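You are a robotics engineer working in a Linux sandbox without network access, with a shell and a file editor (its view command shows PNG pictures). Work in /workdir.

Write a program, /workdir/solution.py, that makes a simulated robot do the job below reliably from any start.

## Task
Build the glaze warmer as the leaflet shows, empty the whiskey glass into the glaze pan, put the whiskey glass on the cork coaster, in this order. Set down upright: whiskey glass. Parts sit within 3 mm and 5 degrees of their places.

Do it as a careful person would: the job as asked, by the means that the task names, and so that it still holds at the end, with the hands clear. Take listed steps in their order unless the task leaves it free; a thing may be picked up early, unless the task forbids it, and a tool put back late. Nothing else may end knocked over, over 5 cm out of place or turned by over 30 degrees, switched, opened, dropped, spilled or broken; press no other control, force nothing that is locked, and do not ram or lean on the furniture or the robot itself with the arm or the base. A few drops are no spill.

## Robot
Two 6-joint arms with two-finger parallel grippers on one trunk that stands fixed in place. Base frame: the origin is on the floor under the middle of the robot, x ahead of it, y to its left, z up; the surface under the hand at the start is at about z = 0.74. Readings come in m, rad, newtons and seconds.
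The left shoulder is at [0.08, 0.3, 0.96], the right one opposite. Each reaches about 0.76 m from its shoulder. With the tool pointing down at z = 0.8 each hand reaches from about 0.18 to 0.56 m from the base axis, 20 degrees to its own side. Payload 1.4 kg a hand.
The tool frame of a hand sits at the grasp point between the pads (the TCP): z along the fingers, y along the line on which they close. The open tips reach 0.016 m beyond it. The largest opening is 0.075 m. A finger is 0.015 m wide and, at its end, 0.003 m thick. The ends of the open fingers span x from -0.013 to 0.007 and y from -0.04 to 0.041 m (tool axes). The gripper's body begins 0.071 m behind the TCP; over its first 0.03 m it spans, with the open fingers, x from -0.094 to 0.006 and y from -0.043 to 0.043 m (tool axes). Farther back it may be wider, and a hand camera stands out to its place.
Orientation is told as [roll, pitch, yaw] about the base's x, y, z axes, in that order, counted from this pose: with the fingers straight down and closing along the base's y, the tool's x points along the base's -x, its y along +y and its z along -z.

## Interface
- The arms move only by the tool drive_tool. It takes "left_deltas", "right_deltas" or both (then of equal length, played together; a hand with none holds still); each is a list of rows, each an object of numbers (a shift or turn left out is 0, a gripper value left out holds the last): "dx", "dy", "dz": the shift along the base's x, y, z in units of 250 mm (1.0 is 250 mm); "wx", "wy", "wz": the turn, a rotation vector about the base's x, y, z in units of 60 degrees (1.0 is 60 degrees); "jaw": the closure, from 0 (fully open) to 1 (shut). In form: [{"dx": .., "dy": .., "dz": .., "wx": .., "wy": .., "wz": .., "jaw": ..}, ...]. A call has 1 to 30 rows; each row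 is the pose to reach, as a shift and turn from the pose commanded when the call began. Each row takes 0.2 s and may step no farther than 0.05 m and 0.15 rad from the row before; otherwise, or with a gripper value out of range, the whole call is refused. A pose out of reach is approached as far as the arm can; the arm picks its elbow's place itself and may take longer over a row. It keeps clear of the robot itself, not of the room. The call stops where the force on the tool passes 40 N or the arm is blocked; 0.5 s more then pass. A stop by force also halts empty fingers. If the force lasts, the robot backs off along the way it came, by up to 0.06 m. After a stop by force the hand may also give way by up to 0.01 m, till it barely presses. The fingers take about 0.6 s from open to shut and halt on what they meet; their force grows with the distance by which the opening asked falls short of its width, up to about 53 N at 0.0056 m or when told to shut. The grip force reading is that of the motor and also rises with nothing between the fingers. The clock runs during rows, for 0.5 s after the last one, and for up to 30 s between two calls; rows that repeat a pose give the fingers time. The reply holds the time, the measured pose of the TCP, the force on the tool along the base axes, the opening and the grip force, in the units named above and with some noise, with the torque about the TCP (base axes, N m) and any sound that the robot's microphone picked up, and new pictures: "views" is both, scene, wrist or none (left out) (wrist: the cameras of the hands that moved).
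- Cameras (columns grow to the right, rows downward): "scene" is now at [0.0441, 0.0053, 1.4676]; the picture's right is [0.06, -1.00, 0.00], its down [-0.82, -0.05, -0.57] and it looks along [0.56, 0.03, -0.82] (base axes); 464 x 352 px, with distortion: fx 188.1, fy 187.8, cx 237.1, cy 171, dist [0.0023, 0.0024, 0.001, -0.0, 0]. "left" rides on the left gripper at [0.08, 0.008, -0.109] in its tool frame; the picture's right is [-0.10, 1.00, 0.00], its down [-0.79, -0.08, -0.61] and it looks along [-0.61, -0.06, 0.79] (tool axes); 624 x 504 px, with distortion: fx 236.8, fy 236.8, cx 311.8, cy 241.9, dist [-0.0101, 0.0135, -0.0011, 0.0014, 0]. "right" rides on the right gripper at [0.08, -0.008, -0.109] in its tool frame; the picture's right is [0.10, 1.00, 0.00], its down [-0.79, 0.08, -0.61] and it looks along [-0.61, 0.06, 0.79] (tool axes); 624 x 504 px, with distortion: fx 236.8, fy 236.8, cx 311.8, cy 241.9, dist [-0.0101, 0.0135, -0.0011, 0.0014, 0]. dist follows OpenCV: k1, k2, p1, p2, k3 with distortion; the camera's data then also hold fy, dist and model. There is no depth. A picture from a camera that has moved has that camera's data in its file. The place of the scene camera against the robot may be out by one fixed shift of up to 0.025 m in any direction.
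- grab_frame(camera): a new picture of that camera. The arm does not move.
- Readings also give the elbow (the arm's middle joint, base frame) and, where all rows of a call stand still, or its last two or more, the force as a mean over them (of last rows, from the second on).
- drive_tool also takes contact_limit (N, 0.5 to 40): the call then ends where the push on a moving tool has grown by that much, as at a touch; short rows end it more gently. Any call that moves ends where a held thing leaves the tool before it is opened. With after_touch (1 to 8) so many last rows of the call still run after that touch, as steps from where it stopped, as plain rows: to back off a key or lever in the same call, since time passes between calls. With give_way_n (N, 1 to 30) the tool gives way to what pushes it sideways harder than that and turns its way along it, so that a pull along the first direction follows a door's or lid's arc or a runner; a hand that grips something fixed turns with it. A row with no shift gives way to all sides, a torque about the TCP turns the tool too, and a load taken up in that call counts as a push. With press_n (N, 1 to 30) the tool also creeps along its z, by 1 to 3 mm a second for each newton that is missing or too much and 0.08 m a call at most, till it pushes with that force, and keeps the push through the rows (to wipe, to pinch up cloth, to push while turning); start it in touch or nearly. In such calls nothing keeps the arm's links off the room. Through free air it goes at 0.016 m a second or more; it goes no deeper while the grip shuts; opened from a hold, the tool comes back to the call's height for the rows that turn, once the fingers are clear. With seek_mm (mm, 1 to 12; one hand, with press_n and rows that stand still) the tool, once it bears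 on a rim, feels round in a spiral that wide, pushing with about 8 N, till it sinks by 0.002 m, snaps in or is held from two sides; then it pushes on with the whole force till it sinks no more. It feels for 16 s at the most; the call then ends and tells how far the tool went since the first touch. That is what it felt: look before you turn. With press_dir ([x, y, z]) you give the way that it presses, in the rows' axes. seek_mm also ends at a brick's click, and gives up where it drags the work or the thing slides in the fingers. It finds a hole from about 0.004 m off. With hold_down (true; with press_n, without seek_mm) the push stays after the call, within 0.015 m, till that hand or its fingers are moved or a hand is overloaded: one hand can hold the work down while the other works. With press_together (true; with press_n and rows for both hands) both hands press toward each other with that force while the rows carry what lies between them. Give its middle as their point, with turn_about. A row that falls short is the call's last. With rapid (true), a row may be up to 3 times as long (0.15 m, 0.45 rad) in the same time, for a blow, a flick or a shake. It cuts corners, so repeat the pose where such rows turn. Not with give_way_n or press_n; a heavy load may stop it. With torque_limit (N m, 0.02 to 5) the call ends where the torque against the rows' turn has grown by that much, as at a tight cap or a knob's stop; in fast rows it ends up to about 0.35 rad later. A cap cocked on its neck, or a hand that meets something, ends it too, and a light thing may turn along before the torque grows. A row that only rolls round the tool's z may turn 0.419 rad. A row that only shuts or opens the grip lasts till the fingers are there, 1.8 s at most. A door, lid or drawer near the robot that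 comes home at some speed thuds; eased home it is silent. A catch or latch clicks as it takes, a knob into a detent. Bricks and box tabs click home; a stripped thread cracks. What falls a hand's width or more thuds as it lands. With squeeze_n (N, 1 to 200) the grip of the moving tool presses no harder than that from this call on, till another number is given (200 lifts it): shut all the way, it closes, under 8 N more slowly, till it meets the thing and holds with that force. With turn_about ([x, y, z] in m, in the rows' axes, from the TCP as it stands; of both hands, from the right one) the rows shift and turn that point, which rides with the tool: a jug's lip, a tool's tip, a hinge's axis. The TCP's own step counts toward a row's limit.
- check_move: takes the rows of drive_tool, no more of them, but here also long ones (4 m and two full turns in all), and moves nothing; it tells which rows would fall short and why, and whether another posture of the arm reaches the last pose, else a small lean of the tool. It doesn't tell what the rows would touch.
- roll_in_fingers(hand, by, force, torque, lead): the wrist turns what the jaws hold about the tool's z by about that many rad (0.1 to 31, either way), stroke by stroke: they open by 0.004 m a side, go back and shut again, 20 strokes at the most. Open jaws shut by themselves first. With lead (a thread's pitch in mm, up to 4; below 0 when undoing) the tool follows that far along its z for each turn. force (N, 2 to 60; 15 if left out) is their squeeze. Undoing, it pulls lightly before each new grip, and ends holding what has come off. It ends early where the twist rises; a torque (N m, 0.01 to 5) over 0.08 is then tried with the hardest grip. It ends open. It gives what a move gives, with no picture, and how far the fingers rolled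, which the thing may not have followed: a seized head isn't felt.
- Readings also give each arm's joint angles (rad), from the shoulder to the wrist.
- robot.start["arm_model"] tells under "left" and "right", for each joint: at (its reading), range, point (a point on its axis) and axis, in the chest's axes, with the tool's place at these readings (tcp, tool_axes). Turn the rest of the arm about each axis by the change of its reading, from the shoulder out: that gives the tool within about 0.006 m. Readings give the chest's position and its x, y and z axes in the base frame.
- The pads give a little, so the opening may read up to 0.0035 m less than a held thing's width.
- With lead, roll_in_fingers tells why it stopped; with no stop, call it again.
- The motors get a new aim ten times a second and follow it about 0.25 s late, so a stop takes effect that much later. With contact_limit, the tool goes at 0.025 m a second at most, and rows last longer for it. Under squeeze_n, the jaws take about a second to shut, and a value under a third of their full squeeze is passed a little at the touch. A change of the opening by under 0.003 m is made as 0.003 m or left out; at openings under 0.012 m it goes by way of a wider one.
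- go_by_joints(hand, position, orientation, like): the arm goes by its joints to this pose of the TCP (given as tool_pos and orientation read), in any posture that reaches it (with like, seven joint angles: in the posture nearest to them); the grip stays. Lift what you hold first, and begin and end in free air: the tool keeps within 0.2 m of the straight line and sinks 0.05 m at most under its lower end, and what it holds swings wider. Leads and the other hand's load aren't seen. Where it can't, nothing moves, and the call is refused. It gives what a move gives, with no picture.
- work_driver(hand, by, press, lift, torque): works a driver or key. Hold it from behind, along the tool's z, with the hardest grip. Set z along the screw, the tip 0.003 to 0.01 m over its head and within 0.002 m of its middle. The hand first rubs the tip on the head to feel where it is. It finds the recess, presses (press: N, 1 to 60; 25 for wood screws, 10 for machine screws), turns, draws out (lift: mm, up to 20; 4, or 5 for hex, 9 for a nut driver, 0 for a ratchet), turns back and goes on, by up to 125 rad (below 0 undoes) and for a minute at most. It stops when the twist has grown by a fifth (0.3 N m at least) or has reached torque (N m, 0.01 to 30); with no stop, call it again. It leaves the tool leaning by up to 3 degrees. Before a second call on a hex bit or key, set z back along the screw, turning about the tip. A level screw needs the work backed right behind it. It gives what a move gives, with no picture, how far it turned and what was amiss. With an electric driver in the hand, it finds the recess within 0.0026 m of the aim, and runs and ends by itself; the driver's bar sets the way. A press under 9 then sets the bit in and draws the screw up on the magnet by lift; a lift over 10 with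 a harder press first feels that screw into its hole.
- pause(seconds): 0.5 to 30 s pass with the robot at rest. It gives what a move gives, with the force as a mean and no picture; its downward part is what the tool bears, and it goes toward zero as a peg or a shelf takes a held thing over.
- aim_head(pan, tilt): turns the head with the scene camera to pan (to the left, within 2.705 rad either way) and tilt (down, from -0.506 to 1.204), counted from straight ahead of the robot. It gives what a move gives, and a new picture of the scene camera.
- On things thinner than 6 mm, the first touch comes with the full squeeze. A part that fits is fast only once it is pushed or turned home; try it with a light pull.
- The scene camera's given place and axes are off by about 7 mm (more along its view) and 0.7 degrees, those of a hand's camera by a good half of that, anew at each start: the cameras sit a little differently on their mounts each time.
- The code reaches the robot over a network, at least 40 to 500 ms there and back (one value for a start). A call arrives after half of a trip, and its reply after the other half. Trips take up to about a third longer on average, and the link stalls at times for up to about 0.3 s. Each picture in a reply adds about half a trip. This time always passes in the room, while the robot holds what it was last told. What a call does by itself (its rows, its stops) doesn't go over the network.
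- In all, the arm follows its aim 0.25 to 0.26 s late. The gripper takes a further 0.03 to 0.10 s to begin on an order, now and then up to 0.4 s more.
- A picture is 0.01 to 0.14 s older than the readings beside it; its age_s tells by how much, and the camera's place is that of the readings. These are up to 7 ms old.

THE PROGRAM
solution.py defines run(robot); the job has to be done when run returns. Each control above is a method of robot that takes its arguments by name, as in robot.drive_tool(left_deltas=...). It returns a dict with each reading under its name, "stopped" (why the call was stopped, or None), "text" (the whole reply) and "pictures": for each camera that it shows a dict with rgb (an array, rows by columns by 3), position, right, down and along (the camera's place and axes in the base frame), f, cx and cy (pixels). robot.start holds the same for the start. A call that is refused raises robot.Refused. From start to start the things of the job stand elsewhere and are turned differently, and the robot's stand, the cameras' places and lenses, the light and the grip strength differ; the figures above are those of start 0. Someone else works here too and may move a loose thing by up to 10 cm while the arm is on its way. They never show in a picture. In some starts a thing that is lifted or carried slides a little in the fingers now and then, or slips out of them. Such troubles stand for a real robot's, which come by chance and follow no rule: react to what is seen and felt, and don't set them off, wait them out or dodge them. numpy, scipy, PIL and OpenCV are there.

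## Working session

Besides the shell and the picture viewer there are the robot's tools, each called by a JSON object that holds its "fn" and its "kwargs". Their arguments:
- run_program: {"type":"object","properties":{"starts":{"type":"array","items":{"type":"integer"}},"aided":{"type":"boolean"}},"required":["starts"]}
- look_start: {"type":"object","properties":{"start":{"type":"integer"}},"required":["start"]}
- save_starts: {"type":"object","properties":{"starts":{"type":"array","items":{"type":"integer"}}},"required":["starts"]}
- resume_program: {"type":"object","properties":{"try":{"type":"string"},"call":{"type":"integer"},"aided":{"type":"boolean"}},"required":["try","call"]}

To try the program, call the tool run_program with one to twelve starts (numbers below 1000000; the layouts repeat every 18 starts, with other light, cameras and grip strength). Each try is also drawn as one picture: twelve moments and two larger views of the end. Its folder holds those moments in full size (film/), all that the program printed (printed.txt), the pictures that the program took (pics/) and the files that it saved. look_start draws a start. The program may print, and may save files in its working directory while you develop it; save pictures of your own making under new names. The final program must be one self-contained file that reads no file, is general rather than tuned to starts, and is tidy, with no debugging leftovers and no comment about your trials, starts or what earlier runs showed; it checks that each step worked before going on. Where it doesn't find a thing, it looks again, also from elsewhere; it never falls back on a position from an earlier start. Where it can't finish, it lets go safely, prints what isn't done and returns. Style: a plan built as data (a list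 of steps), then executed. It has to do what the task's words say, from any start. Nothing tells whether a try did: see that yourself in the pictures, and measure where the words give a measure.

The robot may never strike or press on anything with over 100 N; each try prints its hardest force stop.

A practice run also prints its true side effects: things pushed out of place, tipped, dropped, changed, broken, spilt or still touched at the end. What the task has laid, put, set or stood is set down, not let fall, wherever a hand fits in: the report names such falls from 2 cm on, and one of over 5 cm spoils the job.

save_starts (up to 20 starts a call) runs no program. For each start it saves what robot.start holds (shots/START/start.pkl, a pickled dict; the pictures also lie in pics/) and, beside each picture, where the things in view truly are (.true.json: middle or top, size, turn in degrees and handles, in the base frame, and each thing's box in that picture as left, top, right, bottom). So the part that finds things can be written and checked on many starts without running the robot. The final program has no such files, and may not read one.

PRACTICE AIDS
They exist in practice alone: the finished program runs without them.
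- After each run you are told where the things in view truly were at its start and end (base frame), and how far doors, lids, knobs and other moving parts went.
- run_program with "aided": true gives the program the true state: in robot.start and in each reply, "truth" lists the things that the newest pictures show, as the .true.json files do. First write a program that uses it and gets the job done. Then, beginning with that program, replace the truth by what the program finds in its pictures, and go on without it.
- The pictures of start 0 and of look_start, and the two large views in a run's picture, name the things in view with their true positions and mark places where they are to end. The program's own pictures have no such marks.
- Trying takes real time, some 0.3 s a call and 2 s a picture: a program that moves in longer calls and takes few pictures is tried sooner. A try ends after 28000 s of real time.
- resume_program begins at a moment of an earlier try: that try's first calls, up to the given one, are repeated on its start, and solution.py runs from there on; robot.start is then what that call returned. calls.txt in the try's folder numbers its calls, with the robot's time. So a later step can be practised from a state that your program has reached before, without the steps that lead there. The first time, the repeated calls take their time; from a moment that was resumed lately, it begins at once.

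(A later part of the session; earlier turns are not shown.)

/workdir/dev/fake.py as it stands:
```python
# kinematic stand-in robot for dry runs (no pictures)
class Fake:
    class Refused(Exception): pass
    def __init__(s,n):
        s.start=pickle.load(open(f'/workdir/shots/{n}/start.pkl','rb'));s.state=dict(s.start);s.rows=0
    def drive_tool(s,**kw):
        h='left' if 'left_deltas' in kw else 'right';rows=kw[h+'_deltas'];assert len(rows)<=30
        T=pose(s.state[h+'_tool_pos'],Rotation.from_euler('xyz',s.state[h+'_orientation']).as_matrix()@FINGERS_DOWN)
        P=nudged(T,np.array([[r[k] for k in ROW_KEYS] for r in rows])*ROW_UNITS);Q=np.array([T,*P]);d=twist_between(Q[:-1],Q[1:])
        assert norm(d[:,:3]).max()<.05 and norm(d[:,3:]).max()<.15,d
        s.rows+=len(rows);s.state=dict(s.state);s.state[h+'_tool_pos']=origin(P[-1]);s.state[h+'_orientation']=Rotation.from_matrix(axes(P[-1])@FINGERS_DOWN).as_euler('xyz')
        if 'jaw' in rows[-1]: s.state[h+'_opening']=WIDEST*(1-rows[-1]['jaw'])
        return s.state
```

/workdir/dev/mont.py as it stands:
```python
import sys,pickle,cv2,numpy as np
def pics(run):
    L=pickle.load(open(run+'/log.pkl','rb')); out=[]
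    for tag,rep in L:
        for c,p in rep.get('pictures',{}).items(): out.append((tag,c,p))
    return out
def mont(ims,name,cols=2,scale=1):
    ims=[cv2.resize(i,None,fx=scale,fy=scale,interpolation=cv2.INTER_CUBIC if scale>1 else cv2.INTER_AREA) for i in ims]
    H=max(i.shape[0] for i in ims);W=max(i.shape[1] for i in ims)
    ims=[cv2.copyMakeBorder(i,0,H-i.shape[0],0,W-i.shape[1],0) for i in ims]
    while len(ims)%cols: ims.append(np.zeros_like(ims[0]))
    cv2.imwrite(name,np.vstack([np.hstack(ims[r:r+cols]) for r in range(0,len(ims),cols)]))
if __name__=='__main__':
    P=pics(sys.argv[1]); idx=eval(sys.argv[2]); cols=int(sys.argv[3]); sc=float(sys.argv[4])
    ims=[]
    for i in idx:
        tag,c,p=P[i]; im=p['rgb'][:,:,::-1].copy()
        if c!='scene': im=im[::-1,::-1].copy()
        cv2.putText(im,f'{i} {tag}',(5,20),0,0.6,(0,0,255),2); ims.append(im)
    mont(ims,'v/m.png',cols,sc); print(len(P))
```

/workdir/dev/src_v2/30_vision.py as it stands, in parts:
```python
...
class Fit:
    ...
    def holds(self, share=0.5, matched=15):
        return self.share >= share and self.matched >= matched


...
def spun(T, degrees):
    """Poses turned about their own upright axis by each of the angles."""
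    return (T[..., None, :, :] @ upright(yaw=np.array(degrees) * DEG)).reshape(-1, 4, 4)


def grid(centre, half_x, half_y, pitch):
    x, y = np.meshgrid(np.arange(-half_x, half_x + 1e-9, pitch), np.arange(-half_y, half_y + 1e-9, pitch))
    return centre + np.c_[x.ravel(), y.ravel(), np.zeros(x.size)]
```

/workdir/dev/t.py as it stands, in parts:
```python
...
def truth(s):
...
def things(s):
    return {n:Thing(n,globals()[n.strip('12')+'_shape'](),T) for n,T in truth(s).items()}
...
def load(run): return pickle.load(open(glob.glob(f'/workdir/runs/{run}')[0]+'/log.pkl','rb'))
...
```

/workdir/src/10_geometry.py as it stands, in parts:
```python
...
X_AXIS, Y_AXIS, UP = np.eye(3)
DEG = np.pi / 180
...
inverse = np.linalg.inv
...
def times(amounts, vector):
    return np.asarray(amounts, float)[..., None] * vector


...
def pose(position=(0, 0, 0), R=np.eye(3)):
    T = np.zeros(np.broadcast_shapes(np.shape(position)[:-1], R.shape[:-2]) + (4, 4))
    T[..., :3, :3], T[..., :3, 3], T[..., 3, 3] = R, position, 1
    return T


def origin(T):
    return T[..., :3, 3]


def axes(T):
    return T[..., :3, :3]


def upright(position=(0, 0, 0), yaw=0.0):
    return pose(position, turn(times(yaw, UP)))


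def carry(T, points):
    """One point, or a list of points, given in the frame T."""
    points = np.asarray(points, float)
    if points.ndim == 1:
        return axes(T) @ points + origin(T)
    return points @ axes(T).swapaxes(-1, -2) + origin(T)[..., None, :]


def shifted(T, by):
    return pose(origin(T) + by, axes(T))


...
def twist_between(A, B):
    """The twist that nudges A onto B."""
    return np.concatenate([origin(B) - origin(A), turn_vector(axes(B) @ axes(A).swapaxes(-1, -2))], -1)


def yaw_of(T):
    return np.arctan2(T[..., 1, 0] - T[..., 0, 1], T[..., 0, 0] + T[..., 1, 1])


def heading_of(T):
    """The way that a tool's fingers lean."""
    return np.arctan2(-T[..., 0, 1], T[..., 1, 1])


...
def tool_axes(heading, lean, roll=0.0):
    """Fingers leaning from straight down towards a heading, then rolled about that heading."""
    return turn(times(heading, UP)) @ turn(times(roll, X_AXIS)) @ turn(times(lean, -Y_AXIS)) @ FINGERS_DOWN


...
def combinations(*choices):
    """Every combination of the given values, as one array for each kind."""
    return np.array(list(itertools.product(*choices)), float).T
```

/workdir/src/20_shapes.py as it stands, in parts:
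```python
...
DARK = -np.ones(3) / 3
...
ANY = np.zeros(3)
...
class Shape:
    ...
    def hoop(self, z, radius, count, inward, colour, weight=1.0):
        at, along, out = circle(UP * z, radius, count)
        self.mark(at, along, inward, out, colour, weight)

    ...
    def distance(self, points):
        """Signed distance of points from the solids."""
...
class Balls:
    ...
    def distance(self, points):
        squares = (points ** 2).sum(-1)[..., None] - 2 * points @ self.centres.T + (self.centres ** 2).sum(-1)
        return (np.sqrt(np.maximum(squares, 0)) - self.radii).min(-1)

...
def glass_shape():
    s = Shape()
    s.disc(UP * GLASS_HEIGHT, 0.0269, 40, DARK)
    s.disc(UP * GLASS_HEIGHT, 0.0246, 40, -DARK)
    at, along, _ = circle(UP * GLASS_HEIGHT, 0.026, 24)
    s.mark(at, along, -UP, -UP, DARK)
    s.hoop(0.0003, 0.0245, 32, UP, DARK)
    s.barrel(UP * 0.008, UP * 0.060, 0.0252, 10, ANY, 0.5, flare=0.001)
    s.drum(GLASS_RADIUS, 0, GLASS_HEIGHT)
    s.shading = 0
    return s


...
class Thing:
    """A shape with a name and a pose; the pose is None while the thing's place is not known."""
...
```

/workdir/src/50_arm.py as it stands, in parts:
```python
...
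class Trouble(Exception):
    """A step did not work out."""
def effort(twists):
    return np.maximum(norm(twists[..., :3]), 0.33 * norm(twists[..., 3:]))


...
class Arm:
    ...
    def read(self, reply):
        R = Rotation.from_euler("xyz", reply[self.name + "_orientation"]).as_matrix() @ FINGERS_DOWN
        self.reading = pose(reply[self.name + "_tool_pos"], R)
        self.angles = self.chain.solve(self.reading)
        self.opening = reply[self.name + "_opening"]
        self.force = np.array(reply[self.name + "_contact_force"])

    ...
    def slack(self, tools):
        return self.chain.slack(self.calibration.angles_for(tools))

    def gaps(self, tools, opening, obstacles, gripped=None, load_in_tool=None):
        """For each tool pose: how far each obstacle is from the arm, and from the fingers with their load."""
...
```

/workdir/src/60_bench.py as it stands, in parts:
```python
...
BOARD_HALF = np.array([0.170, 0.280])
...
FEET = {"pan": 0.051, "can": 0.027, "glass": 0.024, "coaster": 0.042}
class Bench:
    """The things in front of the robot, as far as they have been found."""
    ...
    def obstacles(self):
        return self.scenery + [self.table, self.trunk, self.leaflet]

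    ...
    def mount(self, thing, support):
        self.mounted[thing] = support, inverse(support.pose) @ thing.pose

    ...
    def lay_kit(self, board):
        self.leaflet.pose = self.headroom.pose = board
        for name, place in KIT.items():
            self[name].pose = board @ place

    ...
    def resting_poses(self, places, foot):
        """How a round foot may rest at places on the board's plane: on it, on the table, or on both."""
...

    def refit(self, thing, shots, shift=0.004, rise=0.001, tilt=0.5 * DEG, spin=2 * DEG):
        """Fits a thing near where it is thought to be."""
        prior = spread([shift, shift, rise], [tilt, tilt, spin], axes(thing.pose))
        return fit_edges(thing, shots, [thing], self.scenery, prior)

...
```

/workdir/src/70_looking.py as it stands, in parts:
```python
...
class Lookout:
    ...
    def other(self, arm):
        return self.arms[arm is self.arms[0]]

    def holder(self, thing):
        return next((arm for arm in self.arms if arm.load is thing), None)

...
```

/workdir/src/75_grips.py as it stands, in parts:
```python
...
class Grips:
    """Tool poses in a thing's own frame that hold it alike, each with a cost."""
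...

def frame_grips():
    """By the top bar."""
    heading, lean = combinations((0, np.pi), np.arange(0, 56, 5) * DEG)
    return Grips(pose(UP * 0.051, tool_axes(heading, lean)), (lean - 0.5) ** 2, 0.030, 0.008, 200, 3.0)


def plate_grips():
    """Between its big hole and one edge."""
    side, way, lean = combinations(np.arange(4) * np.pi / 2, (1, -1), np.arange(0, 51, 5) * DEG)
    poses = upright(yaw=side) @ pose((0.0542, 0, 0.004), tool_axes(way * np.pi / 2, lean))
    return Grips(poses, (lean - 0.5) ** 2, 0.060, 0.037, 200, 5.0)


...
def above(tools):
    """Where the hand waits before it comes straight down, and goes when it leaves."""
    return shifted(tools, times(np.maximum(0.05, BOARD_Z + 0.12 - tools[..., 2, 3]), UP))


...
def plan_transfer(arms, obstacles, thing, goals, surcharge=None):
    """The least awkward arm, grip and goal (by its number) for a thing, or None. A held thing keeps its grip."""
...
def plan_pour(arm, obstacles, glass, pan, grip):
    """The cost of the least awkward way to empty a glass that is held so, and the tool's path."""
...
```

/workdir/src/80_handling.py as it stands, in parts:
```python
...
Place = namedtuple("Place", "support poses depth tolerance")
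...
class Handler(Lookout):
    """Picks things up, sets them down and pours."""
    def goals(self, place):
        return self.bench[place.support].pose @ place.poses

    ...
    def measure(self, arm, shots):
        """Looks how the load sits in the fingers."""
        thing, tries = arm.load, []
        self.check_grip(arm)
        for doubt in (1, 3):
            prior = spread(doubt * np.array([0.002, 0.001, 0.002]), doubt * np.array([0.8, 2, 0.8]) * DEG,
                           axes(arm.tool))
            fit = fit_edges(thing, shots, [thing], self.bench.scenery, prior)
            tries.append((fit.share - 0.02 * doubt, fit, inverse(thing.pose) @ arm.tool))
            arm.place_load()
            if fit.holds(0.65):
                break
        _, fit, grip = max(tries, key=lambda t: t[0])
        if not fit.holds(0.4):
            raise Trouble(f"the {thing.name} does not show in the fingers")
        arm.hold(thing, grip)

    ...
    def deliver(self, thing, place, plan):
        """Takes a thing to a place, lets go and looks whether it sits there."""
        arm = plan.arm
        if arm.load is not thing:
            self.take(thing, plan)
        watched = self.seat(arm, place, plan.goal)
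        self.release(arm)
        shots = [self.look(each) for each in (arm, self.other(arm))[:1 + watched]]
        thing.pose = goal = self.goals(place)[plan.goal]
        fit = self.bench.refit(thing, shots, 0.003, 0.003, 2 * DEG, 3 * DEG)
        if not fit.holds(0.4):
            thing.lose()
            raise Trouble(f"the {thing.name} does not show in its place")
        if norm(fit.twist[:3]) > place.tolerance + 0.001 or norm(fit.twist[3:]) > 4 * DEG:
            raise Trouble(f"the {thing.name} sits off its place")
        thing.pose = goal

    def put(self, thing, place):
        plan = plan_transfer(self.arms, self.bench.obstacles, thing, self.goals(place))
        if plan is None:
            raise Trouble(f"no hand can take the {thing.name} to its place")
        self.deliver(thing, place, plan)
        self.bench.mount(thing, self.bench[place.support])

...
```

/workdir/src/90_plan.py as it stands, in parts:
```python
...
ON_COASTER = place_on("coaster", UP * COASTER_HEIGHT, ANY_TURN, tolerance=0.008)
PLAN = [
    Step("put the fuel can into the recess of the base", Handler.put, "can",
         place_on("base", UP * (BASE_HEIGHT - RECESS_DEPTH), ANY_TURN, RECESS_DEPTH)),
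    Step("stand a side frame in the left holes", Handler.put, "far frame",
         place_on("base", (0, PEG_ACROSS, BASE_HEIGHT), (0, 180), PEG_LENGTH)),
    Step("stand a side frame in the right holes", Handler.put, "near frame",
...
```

```bash
cd /workdir; export OMP_NUM_THREADS=1 OPENBLAS_NUM_THREADS=1; python3 - <<'E'
exec(open('/workdir/dev/t.py').read());exec(open('/workdir/dev/fake.py').read())
j=Handler(Fake(0))
for s in range(18):
    T=truth(s);print(s,'B',origin(T['base'])[:2],'glass',origin(T['glass'])[:2]-origin(T['base'])[:2],'can',origin(T['can'])[:2]-origin(T['base'])[:2])
for s in (10,15,2):
    j.bench=b=Bench();T=truth(s);b.lay_kit(T['board'])
    for n in FEET: b[n].pose=T[n]
    b['can'].pose=b['base'].pose@pose(UP*.006)
    print('layout',s)
    for arm in j.arms:
      for lean in range(30,71,5):
        g=pose(UP*.051,tool_axes(np.array([0,np.pi]),lean*DEG));o=[]
        for nm in ('far frame','near frame'):
            t=b[nm].pose@g;gp=arm.gaps(t,.03,b.obstacles,b[nm]).min(2);o.append(' '.join('%5.2f/%3.0f%s'%(a,c.min()*1e3,b.obstacles[c.argmin()].name[:2]) for a,c in zip(np.minimum(arm.slack(t),arm.slack(above(t))),gp)))
        for y in (.06,-.06):
            t=b['base'].pose@pose((0,y,.017))@g[:1];gp=arm.gaps(t,.03,b.obstacles,None).min(2);o.append('%5.2f %5.2f/%3.0f%s'%(arm.slack(t)[0],arm.slack(above(t))[0],gp.min()*1e3,b.obstacles[gp.argmin()].name[:2]))
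        print(arm.name[0],lean,' | '.join(o))
E
```

```text
0 B [0.502 0.015] glass [-0.199  0.112] can [-0.141 -0.02 ]
1 B [ 0.602 -0.135] glass [-0.223  0.127] can [-0.212 -0.048]
2 B [ 0.602 -0.085] glass [-0.195  0.081] can [-0.22  -0.012]
3 B [ 0.552 -0.035] glass [-0.129 -0.017] can [-0.223 -0.049]
4 B [ 0.502 -0.085] glass [-0.227  0.144] can [-0.211  0.044]
5 B [ 0.552 -0.035] glass [-0.214  0.079] can [-0.125  0.053]
6 B [ 0.502 -0.035] glass [-0.136  0.144] can [-0.194  0.031]
7 B [ 0.552 -0.085] glass [-0.13  0.11] can [-0.125 -0.025]
8 B [ 0.502 -0.085] glass [-0.186  0.145] can [-0.215 -0.067]
9 B [ 0.602 -0.135] glass [-0.226  0.044] can [-0.166 -0.045]
10 B [0.602 0.015] glass [-0.188  0.042] can [-0.217 -0.056]
11 B [ 0.502 -0.085] glass [-0.175  0.1  ] can [-0.204 -0.082]
12 B [ 0.452 -0.135] glass [-0.225  0.138] can [-0.226  0.017]
13 B [ 0.502 -0.085] glass [-0.221  0.131] can [-0.227 -0.054]
14 B [0.552 0.015] glass [-0.209  0.092] can [-0.203 -0.064]
15 B [0.602 0.015] glass [-0.22   0.056] can [-0.146 -0.069]
16 B [ 0.552 -0.035] glass [-0.175  0.1  ] can [-0.051  0.129]
17 B [0.452 0.015] glass [-0.163  0.067] can [-0.135 -0.07 ]
layout 10
r 30  0.57/ 17ne  0.01/ 17ne |  0.69/ 17fa -0.05/ 17fa | -0.10 -0.10/ 15ca |  0.01 -0.10/ 15ca
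r 35  0.58/ 17ne -0.05/ 17ne |  0.71/ 17fa -0.11/ 17fa | -0.10 -0.10/ 15ca |  0.19  0.10/ 15ca
r 40  0.59/ 16ne -0.11/ 16ne |  0.66/ 16fa -0.17/ 16fa | -0.10 -0.10/  6gl |  0.30  0.24/ 16ca
r 45  0.57/ 15ne -0.18/ 15ne |  0.57/ 15fa -0.24/ 15fa | -0.10 -0.10/ -3gl |  0.38  0.34/ 16ca
r 50  0.48/ 12ne -0.26/ 12ne |  0.48/ 12fa -0.32/ 12fa |  0.00 -0.10/ -6gl |  0.45  0.41/ 17ca
r 55  0.39/ 10ne -0.40/ 10ne |  0.39/ 10fa -0.40/ 10fa |  0.16  0.10/ -7gl |  0.50  0.48/ 18ca
r 60  0.30/  7ne -0.57/  7ne |  0.30/  7fa -0.49/  7fa |  0.25  0.21/ -6gl |  0.55  0.53/ 18ca
r 65  0.22/  6ne -0.80/  6ne |  0.22/  6fa -0.58/  6fa |  0.31  0.29/ -4gl |  0.59  0.58/ 14bo
r 70  0.13/  5ne -0.89/ -2bo |  0.13/  5fa -0.68/ -2bo |  0.36  0.35/ -1gl |  0.62  0.62/  1bo
l 30 -0.49/ 17ne -0.10/ 17ne | -0.55/ 17fa -0.10/ 17fa |  0.16  0.03/ 15ca | -0.10 -0.10/ 15ca
l 35 -0.53/ 17ne -0.10/ 17ne | -0.58/ 17fa  0.16/ 17fa |  0.28  0.21/ 15ca | -0.10 -0.10/ 15ca
l 40 -0.57/ 16ne -0.10/ 16ne | -0.62/ 16fa  0.26/ 16fa |  0.37  0.31/  6gl | -0.10 -0.10/ 16ca
l 45 -0.64/ 15ne  0.15/ 15ne | -0.67/ 15fa  0.34/ 15fa |  0.44  0.40/ -3gl |  0.06 -0.10/ 16ca
l 50 -0.71/ 12ne  0.25/ 12ne | -0.74/ 12fa  0.41/ 12fa |  0.50  0.47/ -6gl |  0.20  0.13/ 17ca
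l 55 -0.78/ 10ne  0.32/ 10ne | -0.81/ 10fa  0.47/ 10fa |  0.55  0.53/ -7gl |  0.28  0.24/ 18ca
l 60 -0.86/  7ne  0.39/  7ne | -0.88/  7fa  0.52/  7fa |  0.60  0.58/ -6gl |  0.35  0.32/ 18ca
l 65 -0.93/  6ne  0.44/  6ne | -0.95/  6fa  0.57/  6fa |  0.64  0.63/ -4gl |  0.40  0.39/ 14bo
l 70 -1.01/  5ne  0.49/ -2bo | -1.02/  5fa  0.59/ -2bo |  0.67  0.66/ -1gl |  0.44  0.44/  1bo
layout 15
r 30  0.57/ 17ne  0.01/ 17ne |  0.69/ 17fa -0.05/ 17fa | -0.10 -0.10/ 15ca |  0.01 -0.10/ 15ca
r 35  0.58/ 17ne -0.05/ 17ne |  0.71/ 17fa -0.11/ 17fa | -0.10 -0.10/ 15ca |  0.19  0.10/ 15ca
r 40  0.59/ 16ne -0.11/ 16ne |  0.66/ 16fa -0.17/ 16fa | -0.10 -0.10/ 16ca |  0.30  0.24/ 16ca
r 45  0.57/ 15ne -0.18/ 15ne |  0.57/ 15fa -0.24/ 15fa | -0.10 -0.10/ 16ca |  0.38  0.34/ 16ca
r 50  0.48/ 12ne -0.26/ 12ne |  0.48/ 12fa -0.32/ 12fa |  0.00 -0.10/ 17ca |  0.45  0.41/ 17ca
r 55  0.39/ 10ne -0.40/ 10ne |  0.39/ 10fa -0.40/ 10fa |  0.16  0.10/ 18ca |  0.50  0.48/ 18ca
r 60  0.30/  7ne -0.57/  7ne |  0.30/  7fa -0.49/  7fa |  0.25  0.21/ 18ca |  0.55  0.53/ 18ca
r 65  0.22/  6ne -0.80/  6ne |  0.22/  6fa -0.58/  6fa |  0.31  0.29/ 14bo |  0.59  0.58/ 14bo
r 70  0.13/  5ne -0.89/ -2bo |  0.13/  5fa -0.68/ -2bo |  0.36  0.35/  1bo |  0.62  0.62/  1bo
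l 30 -0.49/ 17ne -0.10/ 17ne | -0.55/ 17fa -0.10/ 17fa |  0.16  0.03/ 15ca | -0.10 -0.10/ 15ca
l 35 -0.53/ 17ne -0.10/ 17ne | -0.58/ 17fa  0.16/ 17fa |  0.28  0.21/ 15ca | -0.10 -0.10/ 15ca
l 40 -0.57/ 16ne -0.10/ 16ne | -0.62/ 16fa  0.26/ 16fa |  0.37  0.31/ 16ca | -0.10 -0.10/ 16ca
l 45 -0.64/ 15ne  0.15/ 15ne | -0.67/ 15fa  0.34/ 15fa |  0.44  0.40/ 16ca |  0.06 -0.10/ 16ca
l 50 -0.71/ 12ne  0.25/ 12ne | -0.74/ 12fa  0.41/ 12fa |  0.50  0.47/ 17ca |  0.20  0.13/ 17ca
l 55 -0.78/ 10ne  0.32/ 10ne | -0.81/ 10fa  0.47/ 10fa |  0.55  0.53/ 18ca |  0.28  0.24/ 18ca
l 60 -0.86/  7ne  0.39/  7ne | -0.88/  7fa  0.52/  7fa |  0.60  0.58/ 18ca |  0.35  0.32/ 18ca
l 65 -0.93/  6ne  0.44/  6ne | -0.95/  6fa  0.57/  6fa |  0.64  0.63/ 14bo |  0.40  0.39/ 14bo
l 70 -1.01/  5ne  0.49/ -2bo | -1.02/  5fa  0.59/ -2bo |  0.67  0.66/  1bo |  0.44  0.44/  1bo
layout 2
r 30  0.46/ 17ne  0.26/ 17ne |  0.46/ 17fa  0.23/ 17fa | -0.10 -0.10/ 15ca |  0.31  0.24/ 15ca
r 35  0.41/ 17ne  0.21/ 17ne |  0.40/ 17fa  0.17/ 17fa |  0.12 -0.05/ 15ca |  0.40  0.35/ 15ca
r 40  0.36/ 16ne  0.15/ 16ne |  0.35/ 16fa  0.10/ 16fa |  0.24  0.18/ 12gl |  0.47  0.43/ 16ca
r 45  0.31/ 15ne  0.08/ 15ne |  0.28/ 15fa  0.03/ 15fa |  0.33  0.28/  4gl |  0.54  0.50/ 16ca
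r 50  0.24/ 12ne  0.00/ 12ne |  0.21/ 12fa -0.05/ 12fa |  0.41  0.37/  1gl |  0.59  0.56/ 17ca
r 55  0.17/ 10ne -0.08/ 10ne |  0.12/ 10fa -0.14/ 10fa |  0.46  0.44/  1gl |  0.64  0.62/ 18ca
r 60  0.07/  7ne -0.18/  7ne |  0.02/  7fa -0.25/  7fa |  0.51  0.49/  2gl |  0.69  0.67/ 18ca
r 65 -0.04/  6ne -0.30/  6ne | -0.10/  6fa -0.36/  6fa |  0.56  0.54/  4gl |  0.72  0.71/ 14bo
r 70 -0.18/  5ne -0.43/ -2bo | -0.24/  5fa -0.49/ -2bo |  0.59  0.58/  1bo |  0.75  0.74/  1bo
l 30 -0.57/ 17ne -0.10/ 17ne | -0.62/ 17fa -0.10/ 17fa | -0.10 -0.10/ 15ca | -0.10 -0.10/ 15ca
l 35 -0.60/ 17ne -0.10/ 17ne | -0.65/ 17fa -0.10/ 17fa | -0.10 -0.10/ 15ca | -0.10 -0.10/ 15ca
l 40 -0.64/ 16ne -0.10/ 16ne | -0.69/ 16fa -0.10/ 16fa | -0.01 -0.10/ 12gl | -0.10 -0.10/ 16ca
l 45 -0.68/ 15ne -0.10/ 15ne | -0.72/ 15fa -0.10/ 15fa |  0.17  0.09/  4gl | -0.10 -0.10/ 16ca
l 50 -0.72/ 12ne -0.10/ 12ne | -0.76/ 12fa -0.10/ 12fa |  0.27  0.22/  1gl | -0.10 -0.10/ 17ca
l 55 -0.79/ 10ne -0.10/ 10ne | -0.81/ 10fa  0.11/ 10fa |  0.35  0.31/  1gl | -0.10 -0.10/ 18ca
l 60 -0.87/  7ne -0.10/  7ne | -0.88/  7fa  0.22/  7fa |  0.40  0.38/  2gl | -0.10 -0.10/ 18ca
l 65 -0.94/  6ne  0.08/  6ne | -0.95/  6fa  0.30/  6fa |  0.45  0.44/  4gl | -0.10 -0.10/ 14bo
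l 70 -1.01/  5ne  0.18/ -2bo | -1.03/  5fa  0.36/ -2bo |  0.49  0.48/  1bo | -0.00 -0.06/  1bo
```

```bash
cd /workdir; export OMP_NUM_THREADS=1 OPENBLAS_NUM_THREADS=1; cat > dev/ed.py <<'E'
def sub(path, old, new, count=1):
    s=open('/workdir/src/'+path).read(); assert old in s, (path, old); open('/workdir/src/'+path,'w').write(s.replace(old,new,count))
def between(path, a, b, new):
    s=open('/workdir/src/'+path).read(); i=s.index(a); j=s.index(b,i) if b else len(s); open('/workdir/src/'+path,'w').write(s[:i]+new+s[j:])
E
python3 - <<'E'
exec(open('/workdir/dev/ed.py').read())
sub('20_shapes.py','s.hoop(0.0003, 0.0245, 32, UP, DARK)','s.hoop(0.0003, 0.0245, 32, UP, ANY)')
between('75_grips.py','def frame_grips','def plate_grips','''def frame_grips():
    """By the top bar, in its middle if there is room."""
    heading, lean, ahead = combinations((0, np.pi), np.arange(0, 66, 5) * DEG, (-0.012, 0, 0.012, 0.022))
    poses = upright(yaw=heading) @ pose(times(ahead, X_AXIS) + UP * 0.051, tool_axes(0, lean))
    return Grips(poses, (lean - 0.5) ** 2 + 30 * np.abs(ahead), 0.030, 0.008, 200, 3.0)


''')
sub('60_bench.py','''    def refit(self, thing''','''    def free_spots(self, thing):
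        """Poses where a round thing could stand level and clear of the others, the nearest first."""
        foot, board = FEET[thing.name], self["board"].pose
        spots = self.resting_poses(carry(board, grid(np.array([0, 0.17, 0]), 0.15, 0.24, 0.03)), foot + 0.025)
        beyond = (np.abs(carry(inverse(board), origin(spots))[:, :2]) - BOARD_HALF).max(1)
        spots = spots[(np.abs(beyond) > foot + 0.005) & (spots[:, 0, 3] > board[0, 3] - 0.17 + foot)]
        turns = range(0, 360, 45) if thing.name == "pan" else [0]
        spots = spun(pose(origin(spots), axes(upright(yaw=yaw_of(thing.pose)))), turns)
        skin = carry(spots, thing.shape.skin())
        others = [other for other in self.scenery + [self.leaflet] if other is not thing and other.name != "board"]
        spots = spots[np.min([other.distance(skin).min(1) for other in others], axis=0) > 0.025]
        return spots[np.argsort(effort(twist_between(thing.pose, spots) * [1, 1, 1, 0.2, 0.2, 0.2]))]

    def refit(self, thing''')
sub('80_handling.py','''            if fit.holds(0.65):
                break
        _, fit, grip = max(tries, key=lambda t: t[0])
        if not fit.holds(0.4):
''','''            if fit.share > 0.7 or fit.in_view < 25:
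                break
        _, fit, grip = max(tries, key=lambda t: t[0])
        if fit.share < 0.4 and fit.in_view >= 25:
''')
between('80_handling.py','    def put(self','        arm = plan.arm\n        if arm.load is not glass','''    def detours(self, thing, planner):
        """Ways to set the thing itself, or one that is in its way, down elsewhere so that a plan comes about."""
        bench = self.bench
        for mover in [thing] + [other for other in self.loose if other is not thing]:
            if mover.name not in ("can", "pan", "glass") or mover is not thing and (
                    self.holder(thing) or not planner([other for other in bench.obstacles if other is not mover])):
                continue
            stand_in, spots = Thing(mover.name, mover.shape), bench.free_spots(mover)
            for stand_in.pose in spots[::1 + len(spots) // 40]:
                first = plan_transfer(self.arms, bench.obstacles, mover, stand_in.pose[None])
                onward = first and planner([stand_in if other is mover else other for other in bench.obstacles],
                                           stand_in if mover is thing else thing)
                if onward:
                    spot = inverse(bench["board"].pose) @ stand_in.pose
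                    yield first.cost + onward.cost, mover, Place("board", spot[None], 0, 0.008), first

    def plan(self, thing, place, surcharge=None):
        """How to take a thing to a place; makes room or changes the grip first where it has to."""
        def planner(obstacles, subject=thing):
            return plan_transfer(self.arms, obstacles, subject, self.goals(place), surcharge)

        plan = planner(self.bench.obstacles)
        if plan is None:
            detours = list(itertools.islice(self.detours(thing, planner), 6))
            if detours:
                self.deliver(*min(detours, key=lambda detour: detour[0])[1:])
                plan = planner(self.bench.obstacles)
        if plan is None:
            raise Trouble(f"no hand can take the {thing.name} where it has to go")
        return plan

    def put(self, thing, place):
        self.deliver(thing, place, self.plan(thing, place))
        self.bench.mount(thing, self.bench[place.support])

    def empty(self, glass, place):
        """Empties the glass into the pan, in a grip that also suits the place where it goes next."""
        pan, obstacles = self.bench["pan"], self.bench.obstacles

        def pouring_costs(arm, grips):
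            _, first, back = np.unique(np.round(grips[:, 2, 2], 3), True, True)
            return np.array([plan_pour(arm, obstacles, glass, pan, grip)[0] for grip in grips[first]])[back]

        plan = self.plan(glass, place, pouring_costs)
''')
E
cat >> dev/full.py <<'E'
def snapshot(h):
    b = h.bench
    return dict(call=R_.n, poses={n: (t.pose, t.last_pose) for n, t in b.things.items()}, mounted={t.name: (s.name, p) for t, (s, p) in b.mounted.items()},
                arms=[dict(cal=(a.calibration.state, a.calibration.covariance), lens=a.lens.pose, cov=np.packbits(a.lens.covered), aim=a.aim, load=a.load and a.load.name, lit=a.load_in_tool) for a in h.arms])
SNAPS = []
_recover = Handler.recover
def recover_(self):
    SNAPS.append(snapshot(self)); pickle.dump(SNAPS, open('snaps.pkl', 'wb')); _recover(self)
Handler.recover = recover_
E
cat > dev/p1.py <<'E'
exec(open('/workdir/dev/t.py').read());exec(open('/workdir/dev/fake.py').read())
def hl(T):
    z=T[:3,2];return f"h{heading_of(T)/DEG:.0f}/l{np.arccos(-z[2])/DEG:.0f}"
class P(Handler):
    def deliver(s,th,place,p):
        g=s.goals(place)[p.goal]
        out.append(f"{'DETOUR %s '%origin(g)[:2] if place.support=='board' else ''}{th.name[:5]} {p.arm.name[0]} {p.cost:.1f} {hl(th.pose@p.grip)}>{hl(g@p.grip).split('/')[0]}");th.pose=g
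    def take(s,th,p): s.deliver(th,ON_COASTER,p);raise StopIteration
j=P(Fake(0))
for s in eval(sys.argv[1]):
    j.bench=b=Bench();T=truth(s);b.lay_kit(T['board'])
    for n in FEET: b[n].pose=T[n]
    if len(sys.argv)>2:
        rng=np.random.default_rng(s);n=list(FEET)[s//18%4]
        for _ in range(100):
            a=rng.uniform(0,6.3);Q=shifted(T[n],rng.uniform(.04,.1)*np.array([np.cos(a),np.sin(a),0]))
            if min(o.distance(carry(Q,b[n].shape.skin())).min() for o in b.scenery if o.name not in (n,'board'))>.005 and Q[0,3]>T['board'][0,3]-.17: b[n].pose=Q;break
    out=[];t=time.time()
    for st in PLAN[:-1]:
        try: st.action(j,b[st.thing],st.place)
        except Trouble as e: out.append('NONE '+st.thing);b[st.thing].pose=j.goals(st.place)[0]
        except StopIteration: pass
    line_=' | '.join(out)
    if len(sys.argv)<3: print(s,line_,round(time.time()-t,1))
    else: print(s,n,[o for o in out if 'NONE' in o or 'DETOUR' in o or float(o.split()[-2])>3],round(time.time()-t,1))
E
python3 dev/p1.py "[2,9,10,15,16]"; ./build.sh dev/full.py
```

```text
2 can r 0.9 h-0/l45>h-0 | far f r 1.0 h90/l50>h-0 | near  r 0.2 h90/l35>h-0 | plate r 1.1 h-0/l35>h-0 | pan r 0.7 h60/l55>h15 | glass r 2.1 h-0/l65>h-0 2.7
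9 can r 1.1 h40/l35>h40 | far f r 0.2 h-90/l40>h-0 | near  r 0.2 h-90/l30>h-0 | plate r 1.1 h-0/l35>h-0 | DETOUR [0.542 0.035] pan l 0.1 h-19/l30>h26 | pan r 0.1 h26/l40>h75 | glass r 1.5 h-0/l65>h-0 6.3
10 can l 0.9 h-30/l45>h-40 | far f l 1.7 h-90/l55>h-0 | near  r 0.2 h90/l45>h-0 | plate r 1.8 h-0/l40>h-0 | pan l 0.2 h50/l45>h5 | glass l 2.4 h20/l65>h20 2.9
15 can l 1.0 h-90/l45>h-50 | far f l 0.4 h-90/l55>h-0 | near  r 0.2 h90/l45>h-0 | plate r 1.8 h-0/l40>h-0 | pan l 0.2 h50/l45>h5 | glass l 2.4 h-50/l65>h-50 2.9
16 can r 1.0 h50/l40>h50 | far f r 1.5 h90/l45>h-0 | near  r 0.2 h90/l30>h-0 | plate r 0.8 h90/l45>h90 | pan l 0.1 h-75/l45>h-45 | glass r 1.5 h10/l60>h10 2.9
```

{"fn": "run_program", "kwargs": {"starts": [9,10,0,16], "aided": true}}

```text
start 9: the program ran to its end; ended at 631 s after 251 calls; force stops 0; side effects: none; picture: runs/015_start9/film.png
truly, at the start (base frame, m): fuel can middle [0.436, -0.18, 0.772], turned 86.0 degrees; side frame middle [0.408, -0.315, 0.797], turned 0.0 degrees; side frame middle [0.456, -0.315, 0.797], turned 0.0 degrees; top plate middle [0.612, -0.32, 0.774], turned -90.0 degrees; glaze pan middle [0.583, 0.18, 0.787], turned 41.0 degrees; whiskey glass middle [0.376, -0.091, 0.792], turned -118.0 degrees; cork coaster middle [0.389, 0.111, 0.755], turned 103.0 degrees; white prep board middle [0.542, -0.135, 0.754], turned -90.0 degrees; warmer base middle [0.602, -0.135, 0.76], turned -90.0 degrees
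truly, at the end (base frame, m): fuel can middle [0.602, -0.135, 0.778], turned 86.0 degrees; side frame middle [0.602, -0.195, 0.8], turned 90.0 degrees; side frame middle [0.601, -0.075, 0.8], turned 90.0 degrees; top plate middle [0.601, -0.135, 0.837], turned -90.0 degrees; glaze pan middle [0.57, -0.104, 0.877], turned 135.0 degrees; whiskey glass middle [0.388, 0.112, 0.798], turned 172.0 degrees; cork coaster middle [0.389, 0.111, 0.755], turned 103.0 degrees
calls 251 sim time 630.7 cpu 70.7

start 10: the program ran to its end; ended at 698 s after 268 calls; force stops 0; side effects: none; picture: runs/015_start10/film.png
truly, at the start (base frame, m): fuel can middle [0.385, -0.041, 0.772], turned -46.0 degrees; side frame middle [0.408, -0.165, 0.797], turned 0.0 degrees; side frame middle [0.456, -0.165, 0.797], turned 0.0 degrees; top plate middle [0.612, -0.17, 0.774], turned -90.0 degrees; glaze pan middle [0.568, 0.2, 0.794], turned -180.0 degrees; whiskey glass middle [0.414, 0.057, 0.792], turned -175.0 degrees; cork coaster middle [0.42, 0.247, 0.755], turned -90.0 degrees; white prep board middle [0.542, 0.015, 0.754], turned -90.0 degrees; warmer base middle [0.602, 0.015, 0.76], turned -90.0 degrees
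truly, at the end (base frame, m): fuel can middle [0.602, 0.015, 0.778], turned -53.0 degrees; side frame middle [0.602, -0.045, 0.8], turned -90.0 degrees; side frame middle [0.602, 0.075, 0.8], turned 90.0 degrees; top plate middle [0.602, 0.015, 0.837], turned -91.0 degrees; glaze pan middle [0.571, 0.046, 0.877], turned 134.0 degrees; whiskey glass middle [0.422, 0.245, 0.798], turned -139.0 degrees; cork coaster middle [0.421, 0.247, 0.755], turned -90.0 degrees
calls 268 sim time 697.5 cpu 69.5

start 0: the program ran to its end; ended at 681 s after 277 calls; force stops 0; side effects: none; picture: runs/015_start0/film.png
truly, at the start (base frame, m): fuel can middle [0.361, -0.005, 0.772], turned -108.0 degrees; side frame middle [0.308, -0.165, 0.797], turned 0.0 degrees; side frame middle [0.356, -0.165, 0.797], turned 0.0 degrees; top plate middle [0.512, -0.17, 0.774], turned -90.0 degrees; glaze pan middle [0.482, 0.343, 0.784], turned 85.0 degrees; whiskey glass middle [0.303, 0.127, 0.792], turned -143.0 degrees; cork coaster middle [0.294, 0.284, 0.755], turned 160.0 degrees; warmer base middle [0.502, 0.015, 0.76], turned -90.0 degrees; white prep board middle [0.442, 0.015, 0.754], turned -90.0 degrees
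truly, at the end (base frame, m): side frame middle [0.502, 0.075, 0.8], turned 90.0 degrees; top plate middle [0.502, 0.015, 0.837], turned -90.0 degrees; glaze pan middle [0.47, 0.046, 0.877], turned 135.0 degrees; whiskey glass middle [0.295, 0.285, 0.798], turned -144.0 degrees; cork coaster middle [0.294, 0.284, 0.755], turned 160.0 degrees
Trouble trying to set the pan between the plate's pins, handle to the near left: [204] the pan sits off its place
calls 277 sim time 680.5 cpu 68.4

start 16: the program ran to its end; ended at 184 s after 62 calls; force stops 0; side effects: none; picture: runs/015_start16/film.png
truly, at the start (base frame, m): fuel can middle [0.501, 0.094, 0.772], turned 20.0 degrees; side frame middle [0.358, -0.215, 0.797], turned 0.0 degrees; side frame middle [0.406, -0.215, 0.797], turned 0.0 degrees; top plate middle [0.562, -0.22, 0.774], turned -90.0 degrees; glaze pan middle [0.54, 0.289, 0.784], turned 105.0 degrees; whiskey glass middle [0.377, 0.065, 0.792], turned -90.0 degrees; cork coaster middle [0.37, 0.197, 0.755], turned -90.0 degrees; white prep board middle [0.492, -0.035, 0.754], turned -90.0 degrees; warmer base middle [0.552, -0.035, 0.76], turned -90.0 degrees
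truly, at the end (base frame, m): fuel can middle [0.553, -0.035, 0.778], turned 20.0 degrees; side frame middle [0.358, -0.215, 0.797], turned 0.0 degrees; side frame middle [0.406, -0.216, 0.797], turned 0.0 degrees; top plate middle [0.562, -0.22, 0.774], turned -90.0 degrees; glaze pan middle [0.54, 0.289, 0.784], turned 105.0 degrees; whiskey glass middle [0.377, 0.065, 0.792], turned -90.0 degrees; cork coaster middle [0.37, 0.197, 0.755], turned -90.0 degrees; white prep board middle [0.492, -0.035, 0.754], turned -90.0 degrees; warmer base middle [0.552, -0.035, 0.76], turned -90.0 degrees
   [56] STOPPED stopped in row 9 (right hand): the held thing left the tool; the commanded pose is now the measured one
Trouble trying to stand a side frame in the left holes: [56] the right hand was stopped: stopped in row 9 (right hand): the held thing left the tool; the commanded pose is now the measured one
Traceback (most recent call last):
  File "solution.py", line 1712, in dev_run
    try: body(R_)
         ~~~~^^^^
  File "solution.py", line 1684, in run
    while steps and carry_out(handler, steps[0]):
                    ~~~~~~~~~^^^^^^^^^^^^^^^^^^^
  File "solution.py", line 1760, in carry_out
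    say('=====', step.text, 't', R_.last['time_s']); return _carry_out(handler, step)
                                                            ~~~~~~~~~~^^^^^^^^^^^^^^^
  File "solution.py", line 1671, in carry_out
    handler.recover()
    ~~~~~~~~~~~~~~~^^
  File "solution.py", line 1773, in recover_
    SNAPS.append(snapshot(self)); pickle.dump(SNAPS, open('snaps.pkl', 'wb')); _recover(self)
                                                                               ~~~~~~~~^^^^^^
  File "solution.py", line 1636, in recover
    self.find_lost()
    ~~~~~~~~~~~~~~^^
  File "solution.py", line 1327, in find_lost
    bench.search(thing, shots, grid(middle, 0.13, 0.13, 0.004))
    ~~~~~~~~~~~~^^^^^^^^^^^^^^^^^^^^^^^^^^^^^^^^^^^^^^^^^^^^^^^
  File "solution.py", line 1737, in g
    r = f(self, *a, **k)
  File "solution.py", line 1162, in search
    for probe.pose in likely_poses(shots, probe, self.resting_poses(places, FEET[thing.name]), 3):
                                                                            ~~~~^^^^^^^^^^^^
KeyError: 'far frame'

calls 62 sim time 183.4 cpu 33.9
```

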